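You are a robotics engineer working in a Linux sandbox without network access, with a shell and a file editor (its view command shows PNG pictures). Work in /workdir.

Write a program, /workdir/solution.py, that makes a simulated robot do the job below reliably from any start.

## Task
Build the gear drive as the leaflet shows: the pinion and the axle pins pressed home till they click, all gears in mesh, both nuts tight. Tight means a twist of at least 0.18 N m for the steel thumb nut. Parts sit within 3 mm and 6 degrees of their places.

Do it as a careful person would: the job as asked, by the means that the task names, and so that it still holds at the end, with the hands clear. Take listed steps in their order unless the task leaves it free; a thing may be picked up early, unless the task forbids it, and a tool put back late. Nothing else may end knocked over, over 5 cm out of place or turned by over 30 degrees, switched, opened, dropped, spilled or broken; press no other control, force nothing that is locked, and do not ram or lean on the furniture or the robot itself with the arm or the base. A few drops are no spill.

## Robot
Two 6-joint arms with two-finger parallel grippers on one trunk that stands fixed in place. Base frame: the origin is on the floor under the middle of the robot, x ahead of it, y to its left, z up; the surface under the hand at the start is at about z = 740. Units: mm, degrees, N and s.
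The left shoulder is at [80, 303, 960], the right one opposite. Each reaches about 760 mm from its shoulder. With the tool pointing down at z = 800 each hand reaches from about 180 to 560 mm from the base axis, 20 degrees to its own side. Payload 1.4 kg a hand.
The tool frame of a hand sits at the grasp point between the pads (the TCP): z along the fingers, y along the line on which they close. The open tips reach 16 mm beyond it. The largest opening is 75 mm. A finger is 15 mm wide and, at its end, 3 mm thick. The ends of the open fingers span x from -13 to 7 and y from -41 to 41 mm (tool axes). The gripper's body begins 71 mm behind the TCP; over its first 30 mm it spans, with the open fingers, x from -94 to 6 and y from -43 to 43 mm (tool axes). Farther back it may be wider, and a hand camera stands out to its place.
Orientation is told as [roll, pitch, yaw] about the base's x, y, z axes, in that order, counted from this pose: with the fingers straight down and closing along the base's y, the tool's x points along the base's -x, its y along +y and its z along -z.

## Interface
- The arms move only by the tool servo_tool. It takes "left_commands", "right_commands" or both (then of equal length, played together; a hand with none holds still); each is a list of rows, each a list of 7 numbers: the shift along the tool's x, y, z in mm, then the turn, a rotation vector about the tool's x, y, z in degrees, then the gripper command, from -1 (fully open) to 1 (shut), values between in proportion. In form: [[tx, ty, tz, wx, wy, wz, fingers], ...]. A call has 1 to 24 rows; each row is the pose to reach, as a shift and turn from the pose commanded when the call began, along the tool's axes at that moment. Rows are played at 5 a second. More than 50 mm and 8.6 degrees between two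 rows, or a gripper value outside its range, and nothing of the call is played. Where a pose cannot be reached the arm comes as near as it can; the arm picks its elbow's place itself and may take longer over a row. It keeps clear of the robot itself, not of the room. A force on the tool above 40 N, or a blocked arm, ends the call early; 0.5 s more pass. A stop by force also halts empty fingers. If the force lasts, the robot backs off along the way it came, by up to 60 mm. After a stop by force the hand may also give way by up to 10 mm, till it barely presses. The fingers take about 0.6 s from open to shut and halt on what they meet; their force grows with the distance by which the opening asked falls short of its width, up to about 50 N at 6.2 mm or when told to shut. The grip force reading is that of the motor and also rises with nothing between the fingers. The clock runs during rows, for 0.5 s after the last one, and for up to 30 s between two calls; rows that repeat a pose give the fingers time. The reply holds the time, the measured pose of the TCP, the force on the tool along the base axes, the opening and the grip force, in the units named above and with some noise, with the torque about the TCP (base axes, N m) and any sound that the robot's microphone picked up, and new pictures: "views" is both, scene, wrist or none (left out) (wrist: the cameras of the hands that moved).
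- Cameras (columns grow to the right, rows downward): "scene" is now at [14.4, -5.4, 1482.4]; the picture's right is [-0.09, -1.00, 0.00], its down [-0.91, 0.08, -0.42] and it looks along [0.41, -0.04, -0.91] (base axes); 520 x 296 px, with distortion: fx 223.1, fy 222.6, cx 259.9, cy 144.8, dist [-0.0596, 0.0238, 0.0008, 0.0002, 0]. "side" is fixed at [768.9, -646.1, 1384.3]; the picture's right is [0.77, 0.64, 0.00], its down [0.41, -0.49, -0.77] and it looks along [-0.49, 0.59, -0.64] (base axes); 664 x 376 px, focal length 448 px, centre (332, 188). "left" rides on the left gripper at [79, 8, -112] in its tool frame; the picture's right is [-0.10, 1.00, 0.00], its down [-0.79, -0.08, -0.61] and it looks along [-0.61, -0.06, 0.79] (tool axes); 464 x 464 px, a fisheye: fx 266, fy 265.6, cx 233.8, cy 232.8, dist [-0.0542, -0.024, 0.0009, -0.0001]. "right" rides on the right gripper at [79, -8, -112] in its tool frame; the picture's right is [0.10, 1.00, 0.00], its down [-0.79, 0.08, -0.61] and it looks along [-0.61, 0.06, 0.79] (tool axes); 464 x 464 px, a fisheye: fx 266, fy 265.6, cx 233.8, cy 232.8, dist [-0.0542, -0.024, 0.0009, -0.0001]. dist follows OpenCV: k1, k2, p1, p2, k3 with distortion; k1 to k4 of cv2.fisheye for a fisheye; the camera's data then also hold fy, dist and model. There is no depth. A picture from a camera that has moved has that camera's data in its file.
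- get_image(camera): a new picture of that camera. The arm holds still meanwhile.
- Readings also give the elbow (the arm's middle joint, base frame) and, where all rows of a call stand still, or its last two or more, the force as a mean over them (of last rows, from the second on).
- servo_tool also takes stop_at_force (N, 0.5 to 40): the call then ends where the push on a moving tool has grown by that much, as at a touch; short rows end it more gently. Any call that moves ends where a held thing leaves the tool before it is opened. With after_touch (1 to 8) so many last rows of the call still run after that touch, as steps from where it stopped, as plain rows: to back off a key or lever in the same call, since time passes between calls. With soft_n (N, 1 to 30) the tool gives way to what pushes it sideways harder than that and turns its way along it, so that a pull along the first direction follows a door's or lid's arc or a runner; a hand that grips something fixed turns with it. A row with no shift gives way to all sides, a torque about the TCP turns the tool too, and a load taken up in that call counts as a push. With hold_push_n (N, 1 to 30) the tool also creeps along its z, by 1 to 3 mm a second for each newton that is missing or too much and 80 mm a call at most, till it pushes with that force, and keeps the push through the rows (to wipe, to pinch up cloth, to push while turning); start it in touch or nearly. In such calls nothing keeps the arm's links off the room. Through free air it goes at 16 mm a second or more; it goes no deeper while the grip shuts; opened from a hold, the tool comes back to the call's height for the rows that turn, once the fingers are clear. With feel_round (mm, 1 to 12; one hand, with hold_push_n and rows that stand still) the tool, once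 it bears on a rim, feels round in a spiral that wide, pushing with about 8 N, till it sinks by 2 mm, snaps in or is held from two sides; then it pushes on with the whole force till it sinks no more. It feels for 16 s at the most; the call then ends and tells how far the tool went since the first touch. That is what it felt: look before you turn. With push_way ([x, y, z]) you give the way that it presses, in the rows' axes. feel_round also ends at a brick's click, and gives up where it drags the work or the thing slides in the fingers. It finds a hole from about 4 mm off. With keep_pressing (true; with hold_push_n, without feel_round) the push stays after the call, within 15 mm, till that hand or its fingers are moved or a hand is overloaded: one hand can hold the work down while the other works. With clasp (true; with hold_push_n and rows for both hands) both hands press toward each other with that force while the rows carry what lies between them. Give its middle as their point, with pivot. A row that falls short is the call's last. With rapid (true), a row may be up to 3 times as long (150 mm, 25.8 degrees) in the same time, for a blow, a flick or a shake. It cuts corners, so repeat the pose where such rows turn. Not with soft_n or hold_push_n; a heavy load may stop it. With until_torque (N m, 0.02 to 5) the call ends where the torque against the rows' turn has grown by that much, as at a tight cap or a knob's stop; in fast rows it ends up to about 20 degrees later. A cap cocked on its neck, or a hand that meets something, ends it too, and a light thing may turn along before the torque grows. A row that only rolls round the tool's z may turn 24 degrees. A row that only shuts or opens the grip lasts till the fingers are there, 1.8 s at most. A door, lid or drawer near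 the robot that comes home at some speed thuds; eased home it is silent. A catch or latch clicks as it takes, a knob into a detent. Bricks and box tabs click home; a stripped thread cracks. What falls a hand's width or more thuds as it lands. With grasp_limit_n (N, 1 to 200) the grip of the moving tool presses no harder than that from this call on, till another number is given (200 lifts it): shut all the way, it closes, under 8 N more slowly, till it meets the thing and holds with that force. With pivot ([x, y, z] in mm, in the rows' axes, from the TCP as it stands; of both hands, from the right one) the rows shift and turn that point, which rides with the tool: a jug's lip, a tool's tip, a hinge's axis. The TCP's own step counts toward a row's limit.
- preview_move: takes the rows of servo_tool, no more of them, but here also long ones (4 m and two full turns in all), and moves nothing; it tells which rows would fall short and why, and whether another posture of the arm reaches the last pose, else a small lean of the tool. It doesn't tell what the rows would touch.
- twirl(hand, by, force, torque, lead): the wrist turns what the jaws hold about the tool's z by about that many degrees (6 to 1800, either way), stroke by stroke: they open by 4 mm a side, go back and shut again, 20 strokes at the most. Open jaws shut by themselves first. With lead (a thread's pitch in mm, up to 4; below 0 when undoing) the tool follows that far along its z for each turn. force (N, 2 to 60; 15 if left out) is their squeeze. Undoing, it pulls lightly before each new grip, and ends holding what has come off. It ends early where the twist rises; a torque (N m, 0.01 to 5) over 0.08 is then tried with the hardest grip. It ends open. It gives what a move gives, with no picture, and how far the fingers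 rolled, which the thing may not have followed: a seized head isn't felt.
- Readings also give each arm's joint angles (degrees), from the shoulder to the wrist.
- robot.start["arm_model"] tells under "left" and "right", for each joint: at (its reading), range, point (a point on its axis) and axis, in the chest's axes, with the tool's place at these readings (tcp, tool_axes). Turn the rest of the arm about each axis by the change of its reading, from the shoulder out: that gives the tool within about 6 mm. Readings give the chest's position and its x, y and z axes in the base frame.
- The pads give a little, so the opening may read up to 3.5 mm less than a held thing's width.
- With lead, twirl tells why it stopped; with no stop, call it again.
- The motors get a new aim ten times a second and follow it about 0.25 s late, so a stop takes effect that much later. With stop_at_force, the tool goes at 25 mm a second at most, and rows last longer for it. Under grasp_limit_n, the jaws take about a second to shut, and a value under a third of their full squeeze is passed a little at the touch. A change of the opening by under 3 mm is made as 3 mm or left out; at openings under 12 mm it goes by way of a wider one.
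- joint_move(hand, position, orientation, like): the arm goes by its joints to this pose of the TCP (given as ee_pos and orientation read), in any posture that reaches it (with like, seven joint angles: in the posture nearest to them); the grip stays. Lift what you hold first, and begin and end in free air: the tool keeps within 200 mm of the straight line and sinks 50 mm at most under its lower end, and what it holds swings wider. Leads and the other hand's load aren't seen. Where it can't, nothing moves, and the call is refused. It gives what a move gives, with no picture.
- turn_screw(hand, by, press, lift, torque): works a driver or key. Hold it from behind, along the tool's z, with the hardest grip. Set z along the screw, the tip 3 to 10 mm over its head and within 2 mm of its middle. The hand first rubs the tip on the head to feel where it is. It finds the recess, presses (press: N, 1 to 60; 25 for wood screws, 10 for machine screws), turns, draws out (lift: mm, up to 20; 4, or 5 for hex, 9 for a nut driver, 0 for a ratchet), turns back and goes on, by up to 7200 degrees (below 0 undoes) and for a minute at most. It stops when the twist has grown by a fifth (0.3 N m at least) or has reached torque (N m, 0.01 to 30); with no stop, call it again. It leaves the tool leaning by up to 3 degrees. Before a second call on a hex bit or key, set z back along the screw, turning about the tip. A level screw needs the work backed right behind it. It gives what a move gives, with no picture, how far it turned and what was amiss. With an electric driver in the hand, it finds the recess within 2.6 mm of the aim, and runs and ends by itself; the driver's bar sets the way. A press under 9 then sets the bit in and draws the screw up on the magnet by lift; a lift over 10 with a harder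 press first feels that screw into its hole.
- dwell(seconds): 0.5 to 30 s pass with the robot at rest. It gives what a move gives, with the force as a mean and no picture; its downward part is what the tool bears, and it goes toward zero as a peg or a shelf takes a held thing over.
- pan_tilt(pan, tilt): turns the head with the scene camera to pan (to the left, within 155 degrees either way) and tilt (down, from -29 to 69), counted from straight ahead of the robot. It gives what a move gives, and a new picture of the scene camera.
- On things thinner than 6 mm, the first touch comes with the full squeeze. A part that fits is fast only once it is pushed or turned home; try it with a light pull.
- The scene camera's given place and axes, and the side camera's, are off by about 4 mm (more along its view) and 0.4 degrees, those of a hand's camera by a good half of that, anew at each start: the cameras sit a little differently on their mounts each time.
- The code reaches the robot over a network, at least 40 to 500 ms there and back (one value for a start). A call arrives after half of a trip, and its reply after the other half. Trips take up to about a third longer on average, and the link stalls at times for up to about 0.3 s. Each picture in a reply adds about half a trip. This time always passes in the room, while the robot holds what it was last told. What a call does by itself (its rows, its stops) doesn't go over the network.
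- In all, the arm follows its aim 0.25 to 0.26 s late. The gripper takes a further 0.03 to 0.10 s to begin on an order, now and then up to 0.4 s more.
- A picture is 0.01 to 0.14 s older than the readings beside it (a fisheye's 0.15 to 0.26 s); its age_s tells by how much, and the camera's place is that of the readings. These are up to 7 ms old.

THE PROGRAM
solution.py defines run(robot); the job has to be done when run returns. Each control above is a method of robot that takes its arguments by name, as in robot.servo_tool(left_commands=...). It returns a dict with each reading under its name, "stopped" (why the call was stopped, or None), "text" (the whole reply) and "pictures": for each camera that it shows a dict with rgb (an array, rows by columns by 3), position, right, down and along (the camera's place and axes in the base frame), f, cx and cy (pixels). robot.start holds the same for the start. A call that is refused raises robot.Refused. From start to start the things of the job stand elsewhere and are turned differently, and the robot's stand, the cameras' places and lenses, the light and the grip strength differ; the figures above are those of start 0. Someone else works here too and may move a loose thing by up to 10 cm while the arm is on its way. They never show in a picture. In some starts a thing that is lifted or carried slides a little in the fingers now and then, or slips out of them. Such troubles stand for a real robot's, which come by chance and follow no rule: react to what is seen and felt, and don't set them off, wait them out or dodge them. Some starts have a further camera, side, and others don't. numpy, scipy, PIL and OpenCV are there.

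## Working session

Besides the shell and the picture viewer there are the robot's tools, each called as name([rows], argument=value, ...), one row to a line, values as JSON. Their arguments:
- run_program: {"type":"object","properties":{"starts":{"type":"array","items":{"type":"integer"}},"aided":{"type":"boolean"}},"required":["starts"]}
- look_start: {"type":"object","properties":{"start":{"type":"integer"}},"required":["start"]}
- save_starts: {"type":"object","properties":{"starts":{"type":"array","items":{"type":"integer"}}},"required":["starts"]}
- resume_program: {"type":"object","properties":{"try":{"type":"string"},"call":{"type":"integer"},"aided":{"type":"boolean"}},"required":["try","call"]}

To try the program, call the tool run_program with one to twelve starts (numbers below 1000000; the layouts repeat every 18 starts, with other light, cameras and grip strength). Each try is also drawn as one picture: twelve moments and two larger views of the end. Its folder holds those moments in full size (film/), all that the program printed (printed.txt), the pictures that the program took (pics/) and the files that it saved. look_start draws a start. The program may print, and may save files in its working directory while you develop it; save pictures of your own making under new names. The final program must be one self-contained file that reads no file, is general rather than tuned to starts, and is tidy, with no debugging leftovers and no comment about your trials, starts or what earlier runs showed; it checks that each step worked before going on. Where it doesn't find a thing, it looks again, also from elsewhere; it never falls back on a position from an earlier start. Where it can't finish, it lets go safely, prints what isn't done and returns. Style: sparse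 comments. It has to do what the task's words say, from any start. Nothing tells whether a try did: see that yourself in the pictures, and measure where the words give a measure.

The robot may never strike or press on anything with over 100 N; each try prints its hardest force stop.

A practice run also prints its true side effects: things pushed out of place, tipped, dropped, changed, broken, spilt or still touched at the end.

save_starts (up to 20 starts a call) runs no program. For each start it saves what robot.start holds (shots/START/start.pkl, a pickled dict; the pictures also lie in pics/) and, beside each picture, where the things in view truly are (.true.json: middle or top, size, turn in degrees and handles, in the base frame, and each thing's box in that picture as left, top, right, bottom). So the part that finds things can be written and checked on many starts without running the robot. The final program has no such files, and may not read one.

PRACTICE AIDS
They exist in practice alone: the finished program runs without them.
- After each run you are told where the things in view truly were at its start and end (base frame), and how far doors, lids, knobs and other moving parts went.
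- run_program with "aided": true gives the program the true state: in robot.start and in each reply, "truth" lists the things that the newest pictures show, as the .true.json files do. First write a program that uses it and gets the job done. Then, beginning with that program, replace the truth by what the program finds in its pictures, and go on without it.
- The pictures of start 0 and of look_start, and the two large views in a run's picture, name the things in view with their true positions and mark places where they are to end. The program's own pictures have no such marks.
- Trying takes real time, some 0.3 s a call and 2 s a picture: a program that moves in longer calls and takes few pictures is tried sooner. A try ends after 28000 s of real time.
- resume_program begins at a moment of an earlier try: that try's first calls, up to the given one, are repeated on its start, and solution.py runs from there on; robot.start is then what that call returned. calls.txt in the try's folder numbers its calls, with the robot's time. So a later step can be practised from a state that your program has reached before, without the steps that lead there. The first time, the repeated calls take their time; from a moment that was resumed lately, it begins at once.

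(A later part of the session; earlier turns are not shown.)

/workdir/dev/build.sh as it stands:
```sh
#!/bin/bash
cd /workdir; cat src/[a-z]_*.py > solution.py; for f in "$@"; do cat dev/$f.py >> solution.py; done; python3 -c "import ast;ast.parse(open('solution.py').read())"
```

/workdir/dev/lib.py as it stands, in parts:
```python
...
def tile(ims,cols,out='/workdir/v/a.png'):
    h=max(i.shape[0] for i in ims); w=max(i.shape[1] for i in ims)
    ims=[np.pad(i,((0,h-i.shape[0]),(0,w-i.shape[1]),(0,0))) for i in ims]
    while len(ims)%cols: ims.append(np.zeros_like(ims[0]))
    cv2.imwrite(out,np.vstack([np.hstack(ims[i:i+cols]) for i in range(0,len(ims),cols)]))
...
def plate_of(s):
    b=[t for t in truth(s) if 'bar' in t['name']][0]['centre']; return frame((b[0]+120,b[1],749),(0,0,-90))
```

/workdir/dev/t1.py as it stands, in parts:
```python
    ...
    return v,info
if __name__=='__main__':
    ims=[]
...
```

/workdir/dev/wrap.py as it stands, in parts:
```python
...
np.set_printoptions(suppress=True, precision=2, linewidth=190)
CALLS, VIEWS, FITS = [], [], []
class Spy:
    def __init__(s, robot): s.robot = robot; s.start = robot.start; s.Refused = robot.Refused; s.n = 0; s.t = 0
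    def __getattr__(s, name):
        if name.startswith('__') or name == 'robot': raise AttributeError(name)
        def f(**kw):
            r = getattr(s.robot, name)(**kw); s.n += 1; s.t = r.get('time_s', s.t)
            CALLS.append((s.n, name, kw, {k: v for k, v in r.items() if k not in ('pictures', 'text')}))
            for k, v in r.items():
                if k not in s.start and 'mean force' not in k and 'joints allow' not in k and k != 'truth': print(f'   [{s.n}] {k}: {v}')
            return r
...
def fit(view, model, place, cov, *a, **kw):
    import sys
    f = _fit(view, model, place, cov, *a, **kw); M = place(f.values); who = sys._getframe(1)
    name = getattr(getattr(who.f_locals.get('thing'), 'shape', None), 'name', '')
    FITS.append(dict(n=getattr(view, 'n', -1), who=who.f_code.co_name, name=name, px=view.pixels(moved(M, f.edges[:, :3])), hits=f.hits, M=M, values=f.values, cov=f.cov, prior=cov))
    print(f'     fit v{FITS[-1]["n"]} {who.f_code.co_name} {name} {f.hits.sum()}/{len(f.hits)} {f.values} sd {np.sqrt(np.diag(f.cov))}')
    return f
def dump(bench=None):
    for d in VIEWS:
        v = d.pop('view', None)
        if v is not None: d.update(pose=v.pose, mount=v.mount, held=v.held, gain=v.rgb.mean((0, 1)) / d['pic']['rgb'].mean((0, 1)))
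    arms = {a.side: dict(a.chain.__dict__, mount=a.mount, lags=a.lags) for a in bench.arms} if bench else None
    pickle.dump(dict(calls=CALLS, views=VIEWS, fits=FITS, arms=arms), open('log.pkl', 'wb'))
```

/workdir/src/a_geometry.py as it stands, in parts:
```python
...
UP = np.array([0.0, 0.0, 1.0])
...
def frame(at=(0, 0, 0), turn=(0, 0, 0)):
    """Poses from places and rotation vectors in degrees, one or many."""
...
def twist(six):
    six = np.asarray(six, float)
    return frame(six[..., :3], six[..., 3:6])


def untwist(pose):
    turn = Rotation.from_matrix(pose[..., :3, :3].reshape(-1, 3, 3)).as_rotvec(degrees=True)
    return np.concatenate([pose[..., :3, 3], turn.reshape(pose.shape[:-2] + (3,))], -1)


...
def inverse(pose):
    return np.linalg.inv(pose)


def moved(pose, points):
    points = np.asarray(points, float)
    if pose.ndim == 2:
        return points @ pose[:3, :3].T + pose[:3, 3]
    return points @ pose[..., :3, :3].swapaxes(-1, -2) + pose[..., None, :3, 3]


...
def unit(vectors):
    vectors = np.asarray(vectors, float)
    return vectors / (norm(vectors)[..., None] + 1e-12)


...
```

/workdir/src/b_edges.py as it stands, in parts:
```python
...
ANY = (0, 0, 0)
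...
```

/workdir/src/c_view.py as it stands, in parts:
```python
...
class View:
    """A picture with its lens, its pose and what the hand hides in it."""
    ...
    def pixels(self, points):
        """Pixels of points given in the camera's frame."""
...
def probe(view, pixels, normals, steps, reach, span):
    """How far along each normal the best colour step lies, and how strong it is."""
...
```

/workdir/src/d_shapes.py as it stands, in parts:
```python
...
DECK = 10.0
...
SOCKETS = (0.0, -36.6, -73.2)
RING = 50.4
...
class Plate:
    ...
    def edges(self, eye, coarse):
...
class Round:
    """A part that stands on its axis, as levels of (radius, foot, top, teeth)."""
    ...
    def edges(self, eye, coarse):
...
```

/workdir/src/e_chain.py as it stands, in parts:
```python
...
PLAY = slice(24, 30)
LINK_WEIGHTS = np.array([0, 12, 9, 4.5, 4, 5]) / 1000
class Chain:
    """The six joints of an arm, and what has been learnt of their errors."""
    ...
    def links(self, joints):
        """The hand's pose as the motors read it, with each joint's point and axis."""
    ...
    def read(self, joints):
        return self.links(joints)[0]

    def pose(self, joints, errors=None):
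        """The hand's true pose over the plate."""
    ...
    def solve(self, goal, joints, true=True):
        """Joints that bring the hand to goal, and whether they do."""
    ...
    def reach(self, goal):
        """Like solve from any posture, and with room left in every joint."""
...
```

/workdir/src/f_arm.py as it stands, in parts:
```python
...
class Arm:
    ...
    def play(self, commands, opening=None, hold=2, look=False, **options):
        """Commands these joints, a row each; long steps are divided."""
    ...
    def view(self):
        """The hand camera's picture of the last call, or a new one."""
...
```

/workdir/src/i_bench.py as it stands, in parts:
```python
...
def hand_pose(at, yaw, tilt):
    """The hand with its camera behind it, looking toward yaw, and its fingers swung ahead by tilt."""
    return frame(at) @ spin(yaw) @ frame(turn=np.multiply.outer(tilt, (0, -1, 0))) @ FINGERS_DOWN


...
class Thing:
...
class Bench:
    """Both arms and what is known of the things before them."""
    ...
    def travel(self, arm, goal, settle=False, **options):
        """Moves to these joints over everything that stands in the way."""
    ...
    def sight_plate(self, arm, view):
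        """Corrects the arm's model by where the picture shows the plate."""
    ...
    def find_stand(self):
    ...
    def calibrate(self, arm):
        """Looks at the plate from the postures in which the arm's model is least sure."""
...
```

```bash
cd /workdir && python3 - <<'E'
s=open('dev/wrap.py').read()
s=s.replace("CALLS, VIEWS, FITS = [], [], []","""CALLS, VIEWS, FITS = [], [], []
import builtins
_log = open('log.txt', 'w')
def note(*a): builtins.print(*a, file=_log, flush=True)
def print(*a): note(*a); builtins.print(*a)""").replace("print(f'   [{s.n}]","note(f'   [{s.n}]").replace("    print(f'     fit v","    note(f'     fit v")
open('dev/wrap.py','w').write(s)
E
cat >> dev/lib.py <<'E'
def load(run):
    L=pickle.load(open(glob.glob(f'/workdir/runs/{run}*/log.pkl')[0],'rb')); return L
def mkview(d):
    v=View(d['pic']); v.rgb=v.rgb*d['gain'].astype(np.float32); v.pose=d['pose']; v.mount=d['mount']; v.opening=d['opening']; v.held=d['held']; return v
def chain_of(L,side):
    c=Chain.__new__(Chain); c.__dict__.update(L['arms'][side]); return c
RUNS=[('009_start1',1),('010_start0',0),('010_start8',8),('010_start13',13),('010_start16',16)]
E
cat > dev/c1.py <<'E'
exec(open('/workdir/dev/lib.py').read())
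from scipy.optimize import least_squares
D=[]
for run,s in RUNS:
    L=load(run)
    for side in('left','right'):
        c=chain_of(L,side); obs=[]
        for d in L['views']:
            if d['side']!=side: continue
            v=mkview(d); f=fit(v,Plate().edges,lambda x:inverse(v.pose@twist(x)),np.diag([10,10,10,2,2,2.])**2,reach=3)
            if f.share>.7 and f.hits.sum()>150: obs.append((d['joints'],v.pose@twist(f.values),f.cov,d['aim']))
        D.append((s,side,c.__dict__,obs))
pickle.dump(D,open('/workdir/dev/cal.pkl','wb'))
E
cat > dev/c2.py <<'E'
exec(open('/workdir/dev/lib.py').read())
D=pickle.load(open('/workdir/dev/cal.pkl','rb'))
def loads(c,q):
    hand,points,axes=c.links(q); middles=(points+np.concatenate([points[...,1:,:],hand[...,None,:3,3]],-2))/2
    beyond=np.triu(np.ones((6,6)))*LINK_WEIGHTS; return (np.cross(UP,beyond@middles-beyond.sum(1)[:,None]*points)*axes).sum(-1)
def model(c,q,aim,x,P):
    Ld=loads(c,q); a=np.radians(q)
    t=q+x[6:12]+x[12:18]*Ld+x[24:30]*np.sign(aim-q)+x[30:36]*np.tanh(Ld/.15)+x[36:42]*(q-q.mean(0))/100+x[42:48]*np.sin(a)+x[48:54]*np.cos(a)
    ang=np.radians(t-c.zero)[...,None,None]; E=np.eye(4)+np.sin(ang)*c.screws+(1-np.cos(ang))*c.squares; T=twist(x[:6])@P
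    for i in range(6):
        F=frame(c.points[i]); T=T@(F@twist(x[54+6*i:60+6*i])@inverse(F))@E[:,i]
    return T@c.hand@twist(x[18:24])@c.mount
groups=dict(G=(slice(0,6),[2,2,2,.1,.1,.1]),Gw=(slice(0,6),[10,10,10,1,1,1]),b=(slice(6,12),2.5),flex=(slice(12,18),[0,.3,.3,.7,.7,0]),tool=(slice(18,24),[3,3,3,.7,.7,0]),toolS=(slice(18,24),[.7,.7,.7,.2,.2,0]),lashdir=(slice(24,30),.2),lashg=(slice(30,36),.3),gain=(slice(36,42),.7),ecc=(slice(42,54),.5),link=(slice(54,90),np.tile([1,1,1,0,0,0],6)),axes=(slice(54,90),np.tile([1,1,1,.3,.3,.3],6)))
def evid(names,show=False,scale=.5,play=0.0):
    sig=np.zeros(90)
    for n in names: sig[groups[n][0]]=groups[n][1]
    idx=np.flatnonzero(sig); tot=0; R=[]; X=[]
    for s,side,cd,obs in D:
        c=Chain.__new__(Chain); c.__dict__.update(cd); P=inverse(plate_of(s))
        q=np.array([o[0] for o in obs]); T=np.array([o[1] for o in obs]); aim=np.array([o[3] for o in obs]); C=np.array([o[2] for o in obs])*scale**2+np.diag([.05]*3+[.03]*3)**2
        if play:
            T0=c.read(q)@c.mount; J=np.stack([untwist(inverse(T0)@c.read(q+1e-3*e)@c.mount)/1e-3 for e in np.eye(6)],-1); C=C+play**2*J@J.swapaxes(1,2)
        W=np.linalg.inv(np.linalg.cholesky(C))
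        def raw(z): x=np.zeros(90); x[idx]=z*sig[idx]; return untwist(inverse(T)@model(c,q,aim,x,P))
        res=lambda z:np.r_[(W@raw(z)[...,None]).ravel(),z]; z=np.zeros(len(idx))
        for _ in range(3):
            r=res(z); J=np.stack([(res(z+1e-4*e)-r)/1e-4 for e in np.eye(len(z))],1); z=z-np.linalg.solve(J.T@J,J.T@r)
        r=res(z); tot+=r@r+np.linalg.slogdet(J.T@J)[1]+np.linalg.slogdet(C)[1].sum(); R.append(raw(z)); x=np.zeros(90); x[idx]=z*sig[idx]; X.append(x)
    R=np.vstack(R); print(' '.join(names),scale,play,'-2logL',round(tot),'rms',np.sqrt((R**2).mean(0)))
    if show:
        X=np.array(X)
        for n in names: print('   ',n,'mean',X[:,groups[n][0]].mean(0),'sd',X[:,groups[n][0]].std(0))
if __name__=='__main__':
    base=['G','b','flex','toolS']
    evid(base,True); evid(['Gw','b','flex','tool'],True)
    for g in('lashdir','lashg','gain','ecc','link','axes'): evid(base+[g],True)
    for p in(.05,.1,.2): evid(base,play=p)
E
python3 dev/c1.py; python3 dev/c2.py
```

```text
G b flex toolS 0.5 0.0 -2logL 13502 rms [1.29 1.36 1.11 0.25 0.29 0.17]
    G mean [-0.25  3.34  0.21  0.56  0.1  -0.03] sd [1.73 8.18 3.03 0.28 0.3  0.1 ]
    b mean [-0.05 -0.68  0.57  0.01  0.37  0.63] sd [0.44 0.61 0.62 2.24 1.48 2.03]
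    flex mean [ 0.    0.07 -0.01  0.63  0.67  0.  ] sd [0.   0.03 0.16 0.22 0.29 0.  ]
    toolS mean [-0.21  0.16 -0.79 -0.   -0.04  0.  ] sd [0.44 0.36 1.21 0.1  0.2  0.  ]
Gw b flex tool 0.5 0.0 -2logL 12889 rms [1.21 1.36 1.1  0.24 0.27 0.17]
    Gw mean [ 0.    3.21  1.81  0.77  0.08 -0.08] sd [2.23 7.63 5.04 0.42 0.25 0.26]
    b mean [-0.1  -0.39  0.48 -0.01  0.37  0.66] sd [0.49 0.76 0.57 2.26 1.48 2.03]
    flex mean [0.   0.07 0.   0.62 0.78 0.  ] sd [0.   0.03 0.16 0.23 0.37 0.  ]
    tool mean [-0.23  0.16 -0.71 -0.   -0.03  0.  ] sd [0.5  0.35 1.38 0.1  0.21 0.  ]
G b flex toolS lashdir 0.5 0.0 -2logL 4298 rms [0.96 1.12 1.   0.2  0.2  0.15]
    G mean [-0.36  2.26 -0.21  0.6   0.12 -0.03] sd [1.91 7.8  2.82 0.25 0.28 0.1 ]
    b mean [-0.02 -0.34  0.55  0.17  0.38  0.66] sd [0.45 0.5  0.67 2.21 1.49 2.04]
    flex mean [ 0.    0.08 -0.12  0.63  0.39  0.  ] sd [0.   0.03 0.13 0.16 0.22 0.  ]
    toolS mean [-0.61  0.1  -1.6   0.   -0.02  0.  ] sd [0.33 0.27 0.88 0.09 0.16 0.  ]
    lashdir mean [-0.14 -0.06  0.   -0.05 -0.08 -0.1 ] sd [0.03 0.04 0.04 0.05 0.05 0.03]
G b flex toolS lashg 0.5 0.0 -2logL 12371 rms [1.23 1.37 1.1  0.25 0.27 0.17]
    G mean [-0.35  3.28  1.11  0.57  0.11 -0.03] sd [1.87 8.2  3.18 0.27 0.28 0.1 ]
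    b mean [-0.04 -0.6   0.6  -0.18  0.38  0.62] sd [0.44 0.62 0.68 2.26 1.47 2.02]
    flex mean [ 0.    0.07  0.    0.49 -0.68  0.  ] sd [0.   0.03 0.19 0.3  1.19 0.  ]
    toolS mean [-0.18  0.14 -0.38  0.   -0.04  0.  ] sd [0.4  0.36 1.2  0.1  0.2  0.  ]
    lashg mean [ 0.   -0.01  0.01  0.16  0.38 -0.15] sd [0.   0.01 0.01 0.25 0.32 0.89]
G b flex toolS gain 0.5 0.0 -2logL 11405 rms [1.06 1.16 1.07 0.21 0.23 0.16]
    G mean [-0.57  1.3   0.73  0.54  0.14 -0.03] sd [1.86 7.54 3.8  0.3  0.3  0.1 ]
    b mean [-0.03  0.08 -0.67  0.03  0.39  0.63] sd [0.45 1.07 1.04 2.3  1.49 2.03]
    flex mean [ 0.    0.05  0.12  0.58 -0.3   0.  ] sd [0.   0.09 0.16 0.6  0.76 0.  ]
    toolS mean [-0.65  0.06 -1.21  0.01 -0.05  0.  ] sd [0.42 0.33 1.07 0.11 0.2  0.  ]
    gain mean [-0.65 -0.17  0.11 -0.01 -0.87 -0.14] sd [0.28 0.89 0.68 1.16 0.58 0.06]
G b flex toolS ecc 0.5 0.0 -2logL 10198 rms [1.01 1.12 1.01 0.2  0.21 0.17]
    G mean [-0.52  0.73  1.32  0.53  0.12 -0.03] sd [1.89 7.39 3.59 0.3  0.35 0.09]
    b mean [ 0.3   0.01 -0.35 -0.65  0.49  0.51] sd [0.92 0.89 1.1  2.59 1.44 2.02]
    flex mean [ 0.    0.11  0.1   0.57 -0.3   0.  ] sd [0.   0.08 0.16 0.41 0.67 0.  ]
    toolS mean [-0.64  0.08 -1.13 -0.01 -0.01  0.  ] sd [0.41 0.35 1.16 0.12 0.22 0.  ]
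    ecc mean [-0.61 -0.65 -0.22  0.49 -0.14 -0.13 -0.09 -0.02 -0.14  0.3   0.46  0.12] sd [0.51 0.58 0.48 0.74 0.67 0.05 0.77 0.49 0.4  0.65 0.37 0.07]
G b flex toolS link 0.5 0.0 -2logL 12052 rms [1.13 1.19 1.08 0.21 0.25 0.15]
    G mean [-0.42  3.2   0.84  0.46  0.1  -0.03] sd [1.7  6.64 1.88 0.31 0.34 0.08]
    b mean [-0.02  0.47  0.1  -0.19  0.42  0.63] sd [0.41 0.29 0.49 2.09 1.5  2.03]
    flex mean [ 0.    0.02 -0.05  0.61  0.54  0.  ] sd [0.   0.02 0.17 0.27 0.19 0.  ]
    toolS mean [-0.41  0.09 -0.58 -0.01  0.    0.  ] sd [0.43 0.32 0.45 0.1  0.19 0.  ]
    link mean [ 0.8   0.11  0.2   0.    0.    0.   -1.42 -0.1   0.2   0.    0.    0.   -0.01  0.04 -0.04  0.    0.    0.   -0.62 -0.1   0.02  0.    0.    0.   -0.94 -0.    0.14  0.
  0.    0.   -0.93 -0.02  1.2   0.    0.    0.  ] sd [1.66 0.43 0.47 0.   0.   0.   0.87 0.71 0.47 0.   0.   0.   0.15 0.23 0.84 0.   0.   0.   1.1  0.59 0.07 0.   0.   0.   0.35 0.5  1.75 0.   0.   0.   0.4  0.98 0.9
 0.   0.   0.  ]
G b flex toolS axes 0.5 0.0 -2logL 9975 rms [1.02 1.18 1.   0.21 0.23 0.15]
    G mean [-0.08  1.77  0.04  0.05  0.03 -0.02] sd [1.81 6.59 1.56 0.07 0.05 0.07]
    b mean [ 0.33  0.5  -0.01 -0.16  0.68  0.7 ] sd [0.52 0.54 0.58 2.01 1.45 2.01]
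    flex mean [ 0.    0.02 -0.01  0.63  0.59  0.  ] sd [0.   0.03 0.19 0.32 0.28 0.  ]
    toolS mean [-0.36  0.03 -0.5   0.01 -0.01  0.  ] sd [0.44 0.23 0.5  0.11 0.2  0.  ]
    axes mean [ 0.44  0.02  0.01  0.18 -0.58  0.   -0.93 -0.17  0.01 -0.1  -0.05  0.01 -0.05 -0.1  -0.05  0.08 -0.03 -0.   -0.66 -0.17  0.03 -0.02  0.01 -0.04 -0.7  -0.14 -0.04  0.01
 -0.08 -0.01 -0.73  0.33  1.02 -0.04  0.07 -0.  ] sd [1.65 0.45 0.39 0.33 0.39 0.01 1.09 0.75 0.39 0.4  0.19 0.02 0.25 0.61 0.94 0.26 0.09 0.37 0.91 0.79 0.05 0.2  0.08 0.26 0.56 0.58 1.62 0.06 0.09 0.23 0.6  0.76 1.02
 0.09 0.1  0.03]
G b flex toolS 0.5 0.05 -2logL 1450 rms [1.05 1.21 1.05 0.2  0.24 0.15]
G b flex toolS 0.5 0.1 -2logL 385 rms [1.04 1.24 1.11 0.19 0.22 0.16]
G b flex toolS 0.5 0.2 -2logL 420 rms [1.08 1.34 1.26 0.2  0.23 0.18]
```

```bash
cd /workdir && cat > dev/c3.py <<'E'
exec(open('/workdir/dev/lib.py').read())
# per-view normal equations over pose(6), lens(5), dims
names='scale hw sockz sock0 sockp sockr holer ringx ringz ringo ringi dotx doty corner'.split()
def dimJ(E):
    X,O=E[:,:3],E[:,6:9]; J=np.zeros((len(E),len(names),3)); z=X[:,2]
    sock=z>20; ring=(z>15)&~sock; dot=(np.hypot(X[:,0]-114.3,X[:,1]+28)<5)&(z<11); out=(z<11)&~dot
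    near=np.argmin(abs(X[:,:1]-np.array(SOCKETS)),1); r=np.hypot(X[:,0]-np.array(SOCKETS)[near],X[:,1]); rr=np.hypot(X[:,0]-RING,X[:,1])
    J[:,0]=(X-(0,0,DECK))/100; J[out,1,1]=np.sign(X[out,1]); J[sock,2,2]=1; J[sock,3,0]=1; J[sock,4,0]=-near[sock]; J[sock&(r>6),5]=O[sock&(r>6)]; J[sock&(r<6),6]=O[sock&(r<6)]
    J[ring,7,0]=1; J[ring,8,2]=1; J[ring&(rr>28),9]=O[ring&(rr>28)]; J[ring&(rr<28),10]=-O[ring&(rr<28)]; J[dot,11,0]=1; J[dot,12,1]=1
    co=out&(abs(X[:,0])>118)&(abs(X[:,1])>33); J[co,13]=O[co]-np.sign(X[co])*(1,1,0)
    return J
D=[]
for run,s in RUNS:
    L=load(run)
    for side in('left','right'):
        c=chain_of(L,side); obs=[]
        for d in L['views']:
            if d['side']!=side: continue
            v=mkview(d); f=fit(v,Plate().edges,lambda x:inverse(v.pose@twist(x)),np.diag([10,10,10,2,2,2.])**2,reach=3)
            if not(f.share>.7 and f.hits.sum()>150): continue
            T=v.pose@twist(f.values); M=inverse(T); E=f.edges[f.hits]; P=lambda X,M=M:v.pixels(moved(M,X)); X=E[:,:3]; uv=P(X)
            n=unit(P(X+.1*E[:,3:6])-uv)[:,::-1]*(-1,1); n*=np.sign(((P(X+.1*E[:,6:9])-uv)*n).sum(1))[:,None]
            sh,st=probe(v,uv,n,E[:,9:],2,1); w=np.minimum(st/20,1)/(1+(sh/.6)**2)**2/.5**2
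            J=[((P(X,inverse(T@twist(e*1e-3)))-uv)*n).sum(1)/1e-3 for e in np.eye(6)]
            o=uv-v.centre; J+=[(o*n).sum(1)/100,(o*n*(1,-1)).sum(1)/100,n[:,0],n[:,1],(o*n).sum(1)*(o*o).sum(1)/266**2/100]
            Jd=dimJ(E); J+=[((P(X+1e-3*Jd[:,k])-uv)*n).sum(1)/1e-3 for k in range(len(names))]; J+=[np.ones(len(E))]
            J=np.array(J).T; H=J.T@(J*w[:,None]); g=J.T@(w*sh); H[-1,-1]+=.2**-2
            k=H[:-1,-1]/H[-1,-1]; obs.append((d['joints'],T,(H[:-1,:-1]-np.outer(k,H[-1,:-1]),g[:-1]-k*g[-1]),d['aim'],d['call']))
        D.append((s,side,c.__dict__,obs,[(n,q6) for n,_,_,r in L['calls'] for q6 in [np.array(r[side+'_joint angles'])[[0,1,3,4,5,6]]]]))
pickle.dump((names,D),open('/workdir/dev/cal3.pkl','wb'))
E
cat > dev/c4.py <<'E'
exec(open('/workdir/dev/c2.py').read().split('def evid')[0])
names,D=pickle.load(open('/workdir/dev/cal3.pkl','rb')); nd=len(names)
groups['lashdir']=(slice(24,30),.1)
def evid(gs,lens=(1,.2,2,2,1),play=.03,dims=1.,show=False):
    sig=np.zeros(90)
    for n in gs: sig[groups[n][0]]=groups[n][1]
    idx=np.flatnonzero(sig); m=len(idx); lens=np.array(lens)+1e-6; HD=np.eye(nd)/dims**2; gD=np.zeros(nd); tot=nd*np.log(dims**2); keep=[]
    for s,side,cd,obs,_ in D:
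        c=Chain.__new__(Chain); c.__dict__.update(cd); P=inverse(plate_of(s))
        q=np.array([o[0] for o in obs]); T=np.array([o[1] for o in obs]); aim=np.array([o[3] for o in obs])
        T0=c.read(q)@c.mount; Jq=np.stack([untwist(inverse(T0)@c.read(q+1e-3*e)@c.mount)/1e-3 for e in np.eye(6)],-1); C=np.diag([.05]*3+[.02]*3)**2+play**2*Jq@Jq.swapaxes(1,2)
        def raw(z): x=np.zeros(90); x[idx]=z*sig[idx]; return untwist(inverse(T)@model(c,q,aim,x,P))
        z=np.zeros(m); W=np.array([1,1,1,4,4,4.])
        for _ in range(3):
            r=raw(z); J=np.stack([(raw(z+1e-4*e)-r)/1e-4 for e in np.eye(m)],-1); A=(J*W[:,None]).reshape(-1,m); r0=r-J@z; z=-np.linalg.solve(A.T@A+np.eye(m),A.T@(r0*W).ravel())
        N=m+5+nd; H=np.diag(np.r_[np.ones(m),lens**-2,np.zeros(nd)]); g=np.zeros(N); tot+=np.log(lens**2).sum(); back=[]
        for i,o in enumerate(obs):
            Hv,gv=o[2]; Hf=np.zeros((6+N,6+N)); gf=np.zeros(6+N); k=np.r_[0:6,6+m:6+N]; Hf[np.ix_(k,k)]=Hv; gf[k]=gv
            B=np.zeros((6,6+N)); B[:,:6]=np.eye(6); B[:,6:6+m]=-J[i]; Ci=np.linalg.inv(C[i]); Hf+=B.T@Ci@B; gf+=B.T@Ci@r0[i]; tot+=r0[i]@Ci@r0[i]+np.linalg.slogdet(C[i])[1]
            I=np.linalg.inv(Hf[:6,:6]); S=Hf[6:,:6]@I; H+=Hf[6:,6:]-S@Hf[:6,6:]; g+=gf[6:]-S@gf[:6]; tot+=-gf[:6]@I@gf[:6]-np.linalg.slogdet(I)[1]
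        a=m+5; I=np.linalg.inv(H[:a,:a]); S=H[a:,:a]@I; HD+=H[a:,a:]-S@H[:a,a:]; gD+=g[a:]-S@g[:a]; tot+=-g[:a]@I@g[:a]-np.linalg.slogdet(I)[1]; keep.append((I,g[:a],H[:a,a:],J,r0,obs))
    d=np.linalg.solve(HD,gD); tot+=-gD@d+np.linalg.slogdet(HD)[1]; X=[];Ls=[];R=[]
    for I,g,Hc,J,r0,obs in keep:
        y=I@(g-Hc@d); x=np.zeros(90); x[idx]=y[:m]*sig[idx]; X.append(x); Ls.append(y[m:])
        for i,o in enumerate(obs): Hv,gv=o[2]; R.append(np.linalg.solve(Hv[:6,:6],gv[:6]-Hv[:6,6:]@np.r_[y[m:],d])-r0[i]-J[i]@y[:m])
    print(' '.join(gs),lens,play,dims,'-2logL',round(tot),'rms',np.sqrt((np.array(R)**2).mean(0)))
    if show:
        X=np.array(X); print('   ',dict(zip(names,d.round(2).tolist()))); print('    lens',np.mean(Ls,0),np.std(Ls,0))
        for n in (gs if show==1 else gs[-1:]): print('   ',n,'mean',X[:,groups[n][0]].mean(0),'sd',X[:,groups[n][0]].std(0))
    return X
if __name__=='__main__':
    base=['Gw','b','flex','tool','lashdir']
    evid(base,(0,)*5,dims=1e-3); evid(base,(0,)*5); X=evid(base,show=1); print(X[:,:12])
    for p in(0,.06,.1): evid(base,play=p)
    for g in('lashg','gain','ecc','link','axes'): evid(base+[g],show=2 if g in('gain','ecc') else 0)
E
python3 dev/c3.py; python3 dev/c4.py
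```

```text
Traceback (most recent call last):
  File "/workdir/dev/c3.py", line 29, in <module>
    D.append((s,side,c.__dict__,obs,[(n,q6) for n,_,_,r in L['calls'] for q6 in [np.array(r[side+'_joint angles'])[[0,1,3,4,5,6]]]]))
                                                                                          ~^^^^^^^^^^^^^^^^^^^^^^
KeyError: 'left_joint angles'
Traceback (most recent call last):
  File "/workdir/dev/c4.py", line 2, in <module>
    names,D=pickle.load(open('/workdir/dev/cal3.pkl','rb')); nd=len(names)
                        ~~~~^^^^^^^^^^^^^^^^^^^^^^^^^^^^^^
FileNotFoundError: [Errno 2] No such file or directory: '/workdir/dev/cal3.pkl'
```

```bash
cd /workdir && sed -i "s/,obs,\[(n,q6).*$/,obs,None))/" dev/c3.py && python3 dev/c3.py && python3 dev/c4.py
```

```text
Gw b flex tool lashdir [0. 0. 0. 0. 0.] 0.03 0.001 -2logL 6493 rms [0.87 1.15 1.05 0.19 0.18 0.13]
Gw b flex tool lashdir [0. 0. 0. 0. 0.] 0.03 1.0 -2logL 5964 rms [0.79 1.08 0.93 0.18 0.17 0.12]
Gw b flex tool lashdir [1.  0.2 2.  2.  1. ] 0.03 1.0 -2logL 5957 rms [0.77 0.9  0.98 0.16 0.17 0.11]
    {'scale': 0.2, 'hw': -0.12, 'sockz': -0.02, 'sock0': -0.27, 'sockp': -0.02, 'sockr': -0.18, 'holer': 0.0, 'ringx': -0.23, 'ringz': -0.04, 'ringo': -0.11, 'ringi': 0.12, 'dotx': -0.05, 'doty': -0.05, 'corner': -0.05}
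    lens [-0.09 -0.04  0.76  0.14 -0.03] [0.13 0.05 0.32 0.41 0.06]
    Gw mean [-0.5   1.44  2.51  0.8   0.18 -0.08] sd [2.24 7.67 3.91 0.32 0.26 0.27]
    b mean [-0.07  0.28  0.02  0.04  0.41  0.68] sd [0.49 0.43 0.6  2.25 1.51 2.01]
    flex mean [ 0.    0.05 -0.03  0.52  0.43  0.  ] sd [0.   0.02 0.11 0.17 0.24 0.  ]
    tool mean [-0.61  0.58 -1.53 -0.13 -0.04  0.  ] sd [0.24 0.35 0.57 0.11 0.22 0.  ]
    lashdir mean [-0.13 -0.07 -0.01 -0.07 -0.08 -0.1 ] sd [0.03 0.04 0.04 0.05 0.05 0.03]
[[  0.98   7.89  -3.64   0.26   0.22  -0.36   0.04  -0.36  -1.42   2.68   1.09   0.89]
 [  2.15  -6.37   4.56   0.6    0.11  -0.05   0.69   0.6   -0.07  -1.7    2.36   4.13]
 [  0.57   5.89  -1.6    0.99   0.55  -0.31  -0.51   0.2    0.1    0.76  -0.88  -3.46]
 [  2.01 -14.16   1.17   0.75  -0.1   -0.34   0.16  -0.28   0.43  -3.82  -0.28  -0.94]
 [ -2.3   -6.32  10.94   1.29   0.1    0.03   0.09   1.03  -0.28  -2.86   0.13   2.41]
 [ -4.78   8.68   0.29   0.57   0.07   0.28   0.29  -0.12   0.52   2.66   2.56   0.28]
 [  0.34  -1.02   2.96   0.86   0.13   0.04   0.15   0.27   0.35  -0.75   1.05   1.5 ]
 [  1.14   2.88   6.05   1.34  -0.22   0.14  -0.57   0.73   0.88  -0.8   -1.21  -0.98]
 [ -2.87   7.21   0.87   0.54   0.67  -0.5   -1.11   0.26   0.1    1.82  -2.28   2.06]
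 [ -2.22   9.7    3.47   0.81   0.28   0.26   0.11   0.53  -0.39   2.38   1.57   0.94]]
Gw b flex tool lashdir [1.  0.2 2.  2.  1. ] 0 1.0 -2logL 11101 rms [0.91 1.   1.05 0.18 0.19 0.13]
Gw b flex tool lashdir [1.  0.2 2.  2.  1. ] 0.06 1.0 -2logL 5363 rms [0.74 0.87 0.94 0.15 0.16 0.11]
Gw b flex tool lashdir [1.  0.2 2.  2.  1. ] 0.1 1.0 -2logL 5404 rms [0.74 0.85 0.91 0.15 0.16 0.11]
Gw b flex tool lashdir lashg [1.  0.2 2.  2.  1. ] 0.03 1.0 -2logL 5860 rms [0.75 0.91 0.98 0.16 0.17 0.11]
Gw b flex tool lashdir gain [1.  0.2 2.  2.  1. ] 0.03 1.0 -2logL 5925 rms [0.72 0.87 0.89 0.16 0.15 0.11]
    {'scale': 0.39, 'hw': -0.12, 'sockz': -0.02, 'sock0': -0.27, 'sockp': -0.02, 'sockr': -0.18, 'holer': 0.0, 'ringx': -0.23, 'ringz': -0.04, 'ringo': -0.11, 'ringi': 0.12, 'dotx': -0.06, 'doty': -0.05, 'corner': -0.05}
    lens [-0.02 -0.05  0.87 -0.04 -0.09] [0.17 0.05 0.36 0.38 0.08]
    gain mean [-0.07 -0.07  0.54  0.17 -0.32 -0.02] sd [0.2  0.37 0.36 0.49 0.33 0.06]
Gw b flex tool lashdir ecc [1.  0.2 2.  2.  1. ] 0.03 1.0 -2logL 5788 rms [0.7  0.85 0.87 0.15 0.14 0.11]
    {'scale': 0.47, 'hw': -0.12, 'sockz': -0.03, 'sock0': -0.27, 'sockp': -0.02, 'sockr': -0.17, 'holer': 0.0, 'ringx': -0.23, 'ringz': -0.04, 'ringo': -0.11, 'ringi': 0.11, 'dotx': -0.06, 'doty': -0.05, 'corner': -0.05}
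    lens [-0.06 -0.08  0.88  0.09 -0.05] [0.16 0.05 0.34 0.42 0.07]
    ecc mean [-0.08 -0.18 -0.18  0.52  0.06 -0.03  0.01  0.01 -0.41  0.19  0.11  0.13] sd [0.18 0.19 0.21 0.27 0.15 0.04 0.43 0.23 0.25 0.31 0.18 0.04]
Gw b flex tool lashdir link [1.  0.2 2.  2.  1. ] 0.03 1.0 -2logL 5843 rms [0.75 0.85 0.9  0.16 0.16 0.11]
Gw b flex tool lashdir axes [1.  0.2 2.  2.  1. ] 0.03 1.0 -2logL 5791 rms [0.73 0.84 0.83 0.15 0.15 0.11]
```

```bash
cd /workdir && cat > dev/x2.py <<'E'
def run(robot):
    robot = Spy(robot); b = Bench(robot)
    try:
        b.find_stand()
        b.things = [Thing(Round('all', ANY, 0, [(600, 0, 70, 0)]), np.eye(4))]
        b.unhidden = lambda t, e, eye: e
        arm = b.arms[1]; b.calibrate(arm); b.things = []
        q, ok = arm.chain.reach(hand_pose((-10, 45, 75), 90, 5)); b.travel(arm, q, settle=True); q0 = arm.joints.copy(); note('SWEEP', len(VIEWS))
        for amp in ([.8, 0, 0, 1.8, 0, 0], [0, 1.9, 0, 0, 1.6, 0], [0, 0, 1.4, 0, 0, 1.6]):
            for s in np.r_[1, np.linspace(1, -1, 11)[1:], np.linspace(-1, 1, 11)[1:], 0]:
                arm.play([q0 + s * np.array(amp)], look=True); b.sight_plate(arm, arm.view())
    finally: dump(b)
E
dev/build.sh wrap x2
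```

```text
(no output)
```

run_program(starts=[15])

```text
start 15: the program ran to its end; ended at 154 s after 81 calls; force stops 0; side effects: none; picture: runs/011_start15/film.png
truly, at the start (base frame, mm): red gear motor middle [543.0, -270.0, 767.0], turned 80.0 degrees; yellow spacer middle [224.0, 173.0, 755.0], turned -6.0 degrees; yellow gear middle [517.0, 322.0, 765.0], turned 37.0 degrees; orange spacer middle [367.0, 231.0, 759.0], turned -14.0 degrees; orange gear middle [564.0, -14.0, 761.0], turned 154.0 degrees; blue spacer middle [254.0, 312.0, 763.0], turned 123.0 degrees; blue gear middle [533.0, 79.0, 757.0], turned 131.0 degrees; black sleeve middle [473.0, -63.0, 779.0], turned -162.0 degrees; black sleeve middle [399.0, 212.0, 779.0], turned 172.0 degrees; bridge bar middle [270.0, -10.0, 764.0], turned -90.0 degrees; white pinion middle [321.0, -177.0, 758.0], turned -168.0 degrees; axle pin middle [390.0, -210.0, 783.0], turned -90.0 degrees; axle pin middle [390.0, -260.0, 783.0], turned -90.0 degrees; axle pin middle [390.0, -310.0, 783.0], turned -90.0 degrees; steel thumb nut middle [318.0, 49.0, 755.0], turned -89.0 degrees; steel thumb nut middle [283.0, -368.0, 755.0], turned 143.0 degrees
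truly, at the end (base frame, mm): red gear motor middle [543.0, -270.0, 767.0], turned 80.0 degrees; yellow spacer middle [224.0, 173.0, 755.0], turned -6.0 degrees; yellow gear middle [517.0, 322.0, 765.0], turned 37.0 degrees; orange spacer middle [367.0, 231.0, 759.0], turned -14.0 degrees; orange gear middle [564.0, -14.0, 761.0], turned 154.0 degrees; blue spacer middle [254.0, 312.0, 763.0], turned 123.0 degrees; blue gear middle [533.0, 79.0, 757.0], turned 131.0 degrees; black sleeve middle [473.0, -63.0, 779.0], turned -162.0 degrees; black sleeve middle [399.0, 212.0, 779.0], turned 172.0 degrees; bridge bar middle [270.0, -10.0, 764.0], turned -90.0 degrees; white pinion middle [321.0, -177.0, 758.0], turned -168.0 degrees; axle pin middle [390.0, -210.0, 783.0], turned -90.0 degrees; axle pin middle [390.0, -260.0, 783.0], turned -90.0 degrees; axle pin middle [390.0, -310.0, 783.0], turned -90.0 degrees; steel thumb nut middle [318.0, 49.0, 755.0], turned -89.0 degrees; steel thumb nut middle [283.0, -368.0, 755.0], turned 143.0 degrees
```

```bash
cd /workdir && python3 - <<'E'
exec(open('dev/lib.py').read())
L=load('011'); c=chain_of(L,'right'); V=L['views'][-66:]; c.errors[PLAY]=0
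out=[]
for g,js in enumerate([(0,3),(1,4),(2,5)]):
    rows=[]
    for d in V[22*g:22*g+22]:
        v=mkview(d); cov=np.diag([10,10,10,2,2,2.])**2; f=fit(v,Plate().edges,lambda x:inverse(v.pose@twist(x)),cov,reach=3); T=v.pose@twist(f.values); q=d['joints']
        T0=c.pose(q)@c.mount; J=np.stack([untwist(inverse(T0)@c.pose(q+1e-3*e)@c.mount)/1e-3 for e in np.eye(6)],-1); rows.append((d['aim'],q,untwist(inverse(T0)@T),J[:,js],np.linalg.inv(f.cov)))
    m=np.mean([r[2] for r in rows],0); q0=np.mean([r[1] for r in rows],0)
    out.append([np.concatenate([[ (a-q0)[j],(q-q0)[j],np.linalg.solve(J.T@W@J,J.T@W@(e-m))[k]] for k,j in enumerate(js)]) for a,q,e,J,W in rows])
print('cmd, reading, true-reading for j1 j4 | j2 j5 | j3 j6')
for r in zip(*out): print(' | '.join(' '.join(f'{x:5.2f}' for x in a[k:k+3]) for a in r for k in(0,3)))
E
```

```text
cmd, reading, true-reading for j1 j4 | j2 j5 | j3 j6
 0.77  0.30 -0.19 |  1.68  1.33 -0.26 |  1.40  0.43 -0.43 |  1.49  1.04 -0.17 |  1.23  1.33 -0.01 |  1.54  0.89 -0.12
 0.61  0.33 -0.12 |  1.32  1.66  0.05 |  1.02  0.49 -0.05 |  1.17  1.04 -0.08 |  0.95  1.43  0.01 |  1.22  0.97 -0.05
 0.45  0.30 -0.09 |  0.96  1.67  0.07 |  0.64  0.50 -0.02 |  0.85  0.96 -0.02 |  0.67  1.09  0.09 |  0.90  0.89  0.03
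 0.29  0.20 -0.02 |  0.60  0.76  0.12 |  0.26  0.48 -0.01 |  0.53  1.01  0.05 |  0.39  1.16  0.06 |  0.58  0.88  0.08
 0.13  0.15  0.03 |  0.24  0.68  0.07 | -0.12  0.45  0.01 |  0.21  0.85  0.11 |  0.11  1.08  0.04 |  0.26  0.87  0.04
-0.03  0.07  0.12 | -0.12  0.75  0.06 | -0.50  0.41  0.07 | -0.11  0.54  0.12 | -0.17  1.07 -0.01 | -0.06  0.36  0.09
-0.19  0.04  0.15 | -0.48  0.26  0.06 | -0.88  0.45  0.03 | -0.43  0.13  0.11 | -0.45 -0.02  0.03 | -0.38  0.30  0.15
-0.35  0.02  0.17 | -0.84 -0.50  0.06 | -1.26  0.44  0.11 | -0.75 -0.35  0.03 | -0.73 -0.25 -0.02 | -0.70 -0.08  0.10
-0.51 -0.15  0.19 | -1.20 -0.85  0.03 | -1.64  0.43  0.07 | -1.07 -0.29  0.14 | -1.01 -0.33  0.04 | -1.02 -0.64  0.16
-0.67 -0.30  0.18 | -1.56 -0.85  0.04 | -2.02 -0.06  0.11 | -1.39 -0.67  0.03 | -1.29 -0.98 -0.00 | -1.34 -0.62  0.07
-0.83 -0.41  0.19 | -1.92 -0.89  0.01 | -2.40 -0.35  0.31 | -1.71 -1.03  0.13 | -1.57 -1.06 -0.03 | -1.66 -1.04  0.06
-0.67 -0.40  0.15 | -1.56 -1.38  0.00 | -2.02 -0.32  0.12 | -1.39 -1.17  0.03 | -1.29 -1.19 -0.02 | -1.34 -1.05  0.10
-0.51 -0.36  0.12 | -1.20 -1.41 -0.02 | -1.64 -0.36  0.09 | -1.07 -1.03 -0.04 | -1.01 -1.24 -0.03 | -1.02 -1.02  0.02
-0.35 -0.33  0.06 | -0.84 -1.22 -0.05 | -1.26 -0.45  0.05 | -0.75 -0.97 -0.06 | -0.73 -1.01 -0.07 | -0.70 -0.95 -0.03
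-0.19 -0.18 -0.06 | -0.48 -1.35 -0.01 | -0.88 -0.32  0.03 | -0.43 -0.94 -0.07 | -0.45 -0.92 -0.05 | -0.38 -0.99 -0.08
-0.03 -0.14 -0.14 | -0.12 -0.84 -0.01 | -0.50 -0.37  0.02 | -0.11 -0.81 -0.08 | -0.17 -0.77 -0.07 | -0.06 -0.60 -0.13
 0.13 -0.08 -0.16 |  0.24 -0.32 -0.06 | -0.12 -0.35 -0.04 |  0.21 -0.23 -0.05 |  0.11 -0.29  0.02 |  0.26 -0.19 -0.03
 0.29 -0.05 -0.19 |  0.60 -0.33 -0.03 |  0.26 -0.38 -0.09 |  0.53 -0.00 -0.08 |  0.39 -0.31 -0.03 |  0.58  0.13 -0.07
 0.45  0.04 -0.19 |  0.96 -0.17 -0.01 |  0.64 -0.39 -0.10 |  0.85 -0.00 -0.12 |  0.67  0.37 -0.00 |  0.90  0.16 -0.13
 0.61  0.38 -0.12 |  1.32  0.68 -0.05 |  1.02 -0.21 -0.10 |  1.17  0.30 -0.06 |  0.95  0.40  0.02 |  1.22  0.36  0.01
 0.77  0.43 -0.19 |  1.68  1.38 -0.18 |  1.40 -0.22 -0.11 |  1.49  1.10 -0.07 |  1.23  0.47 -0.06 |  1.54  0.89 -0.25
-0.03  0.15  0.10 | -0.12  0.93  0.12 | -0.50 -0.31 -0.06 | -0.11  0.52  0.12 | -0.17 -0.01  0.10 | -0.06  0.48 -0.02
```

```bash
cd /workdir && sed -i "s/^RUNS=\[/RUNS=[('011',15),/" dev/lib.py && python3 dev/c3.py && cat > dev/c5.py <<'E'
src=open('/workdir/dev/c2.py').read().split('def evid')[0].replace("x[24:30]*np.sign(aim-q)+x[30:36]*np.tanh(Ld/.15)","x[24:30]*(aim-q)+x[30:36]*np.tanh((Ld+KP*(aim-q))/T0_)")
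exec(src); exec(open('/workdir/dev/c4.py').read().split('\n',1)[1].split("if __name__")[0])
D=[d for d in D if len(d[3])]
groups['lashdir']=(slice(24,30),[.3,.1,.1,.1,.15,.15]); groups['lashg']=(slice(30,36),.15)
KP=np.radians([80,80,80,10,10,10]); T0_=np.array([.3,.3,.3,.05,.05,.05])
base=['Gw','b','flex','tool','lashdir']
evid(base,show=2)
for k in(.3,1,3):
    T0_=k*np.array([.3,.3,.3,.05,.05,.05]); evid(base+['lashg'],show=1 if k==1 else 0)
T0_=np.array([.3,.3,.3,.05,.05,.05])
for p in(.015,.045): evid(base+['lashg'],play=p)
for g in('gain','ecc','link','axes'): evid(base+['lashg',g])
E
python3 dev/c5.py
```

```text
Gw b flex tool lashdir [1.  0.2 2.  2.  1. ] 0.03 1.0 -2logL 7185 rms [0.66 0.81 0.85 0.15 0.15 0.11]
    {'scale': 0.13, 'hw': -0.13, 'sockz': 0.02, 'sock0': -0.28, 'sockp': -0.0, 'sockr': -0.19, 'holer': 0.0, 'ringx': -0.21, 'ringz': -0.03, 'ringo': -0.12, 'ringi': 0.17, 'dotx': 0.01, 'doty': -0.05, 'corner': -0.06}
    lens [-0.02 -0.05  0.7   0.24 -0.06] [0.16 0.04 0.41 0.42 0.11]
    lashdir mean [-0.46 -0.06 -0.02 -0.1  -0.16 -0.17] sd [0.05 0.03 0.05 0.07 0.05 0.03]
Gw b flex tool lashdir lashg [1.  0.2 2.  2.  1. ] 0.03 1.0 -2logL 7054 rms [0.65 0.79 0.84 0.15 0.15 0.11]
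Gw b flex tool lashdir lashg [1.  0.2 2.  2.  1. ] 0.03 1.0 -2logL 7074 rms [0.64 0.8  0.84 0.15 0.15 0.11]
    {'scale': 0.09, 'hw': -0.13, 'sockz': 0.02, 'sock0': -0.28, 'sockp': -0.0, 'sockr': -0.19, 'holer': 0.0, 'ringx': -0.21, 'ringz': -0.02, 'ringo': -0.12, 'ringi': 0.17, 'dotx': 0.01, 'doty': -0.05, 'corner': -0.06}
    lens [-0.03 -0.05  0.72  0.23 -0.05] [0.17 0.03 0.42 0.36 0.11]
    Gw mean [-0.4   1.89  2.14  0.84  0.14 -0.06] sd [2.08 7.42 4.35 0.32 0.25 0.27]
    b mean [-0.05  0.13  0.01  0.01  0.46  0.87] sd [0.46 0.51 0.46 2.2  1.44 1.99]
    flex mean [ 0.    0.06 -0.    0.54  0.36  0.  ] sd [0.   0.02 0.12 0.25 0.31 0.  ]
    tool mean [-0.7   0.55 -1.57 -0.12 -0.07  0.  ] sd [0.32 0.4  0.56 0.13 0.2  0.  ]
    lashdir mean [-0.09 -0.06 -0.02 -0.1  -0.15 -0.08] sd [0.13 0.03 0.05 0.06 0.07 0.11]
    lashg mean [-0.14  0.    0.    0.02 -0.01 -0.06] sd [0.06 0.   0.   0.07 0.04 0.08]
Gw b flex tool lashdir lashg [1.  0.2 2.  2.  1. ] 0.03 1.0 -2logL 7152 rms [0.65 0.81 0.85 0.15 0.15 0.11]
Gw b flex tool lashdir lashg [1.  0.2 2.  2.  1. ] 0.015 1.0 -2logL 8936 rms [0.69 0.84 0.87 0.15 0.15 0.11]
Gw b flex tool lashdir lashg [1.  0.2 2.  2.  1. ] 0.045 1.0 -2logL 6602 rms [0.63 0.78 0.81 0.14 0.14 0.11]
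Gw b flex tool lashdir lashg gain [1.  0.2 2.  2.  1. ] 0.03 1.0 -2logL 6966 rms [0.61 0.78 0.76 0.14 0.13 0.1 ]
Gw b flex tool lashdir lashg ecc [1.  0.2 2.  2.  1. ] 0.03 1.0 -2logL 6851 rms [0.59 0.75 0.74 0.14 0.12 0.1 ]
Gw b flex tool lashdir lashg link [1.  0.2 2.  2.  1. ] 0.03 1.0 -2logL 6966 rms [0.63 0.75 0.78 0.14 0.14 0.11]
Gw b flex tool lashdir lashg axes [1.  0.2 2.  2.  1. ] 0.03 1.0 -2logL 6855 rms [0.61 0.73 0.7  0.14 0.12 0.1 ]
```

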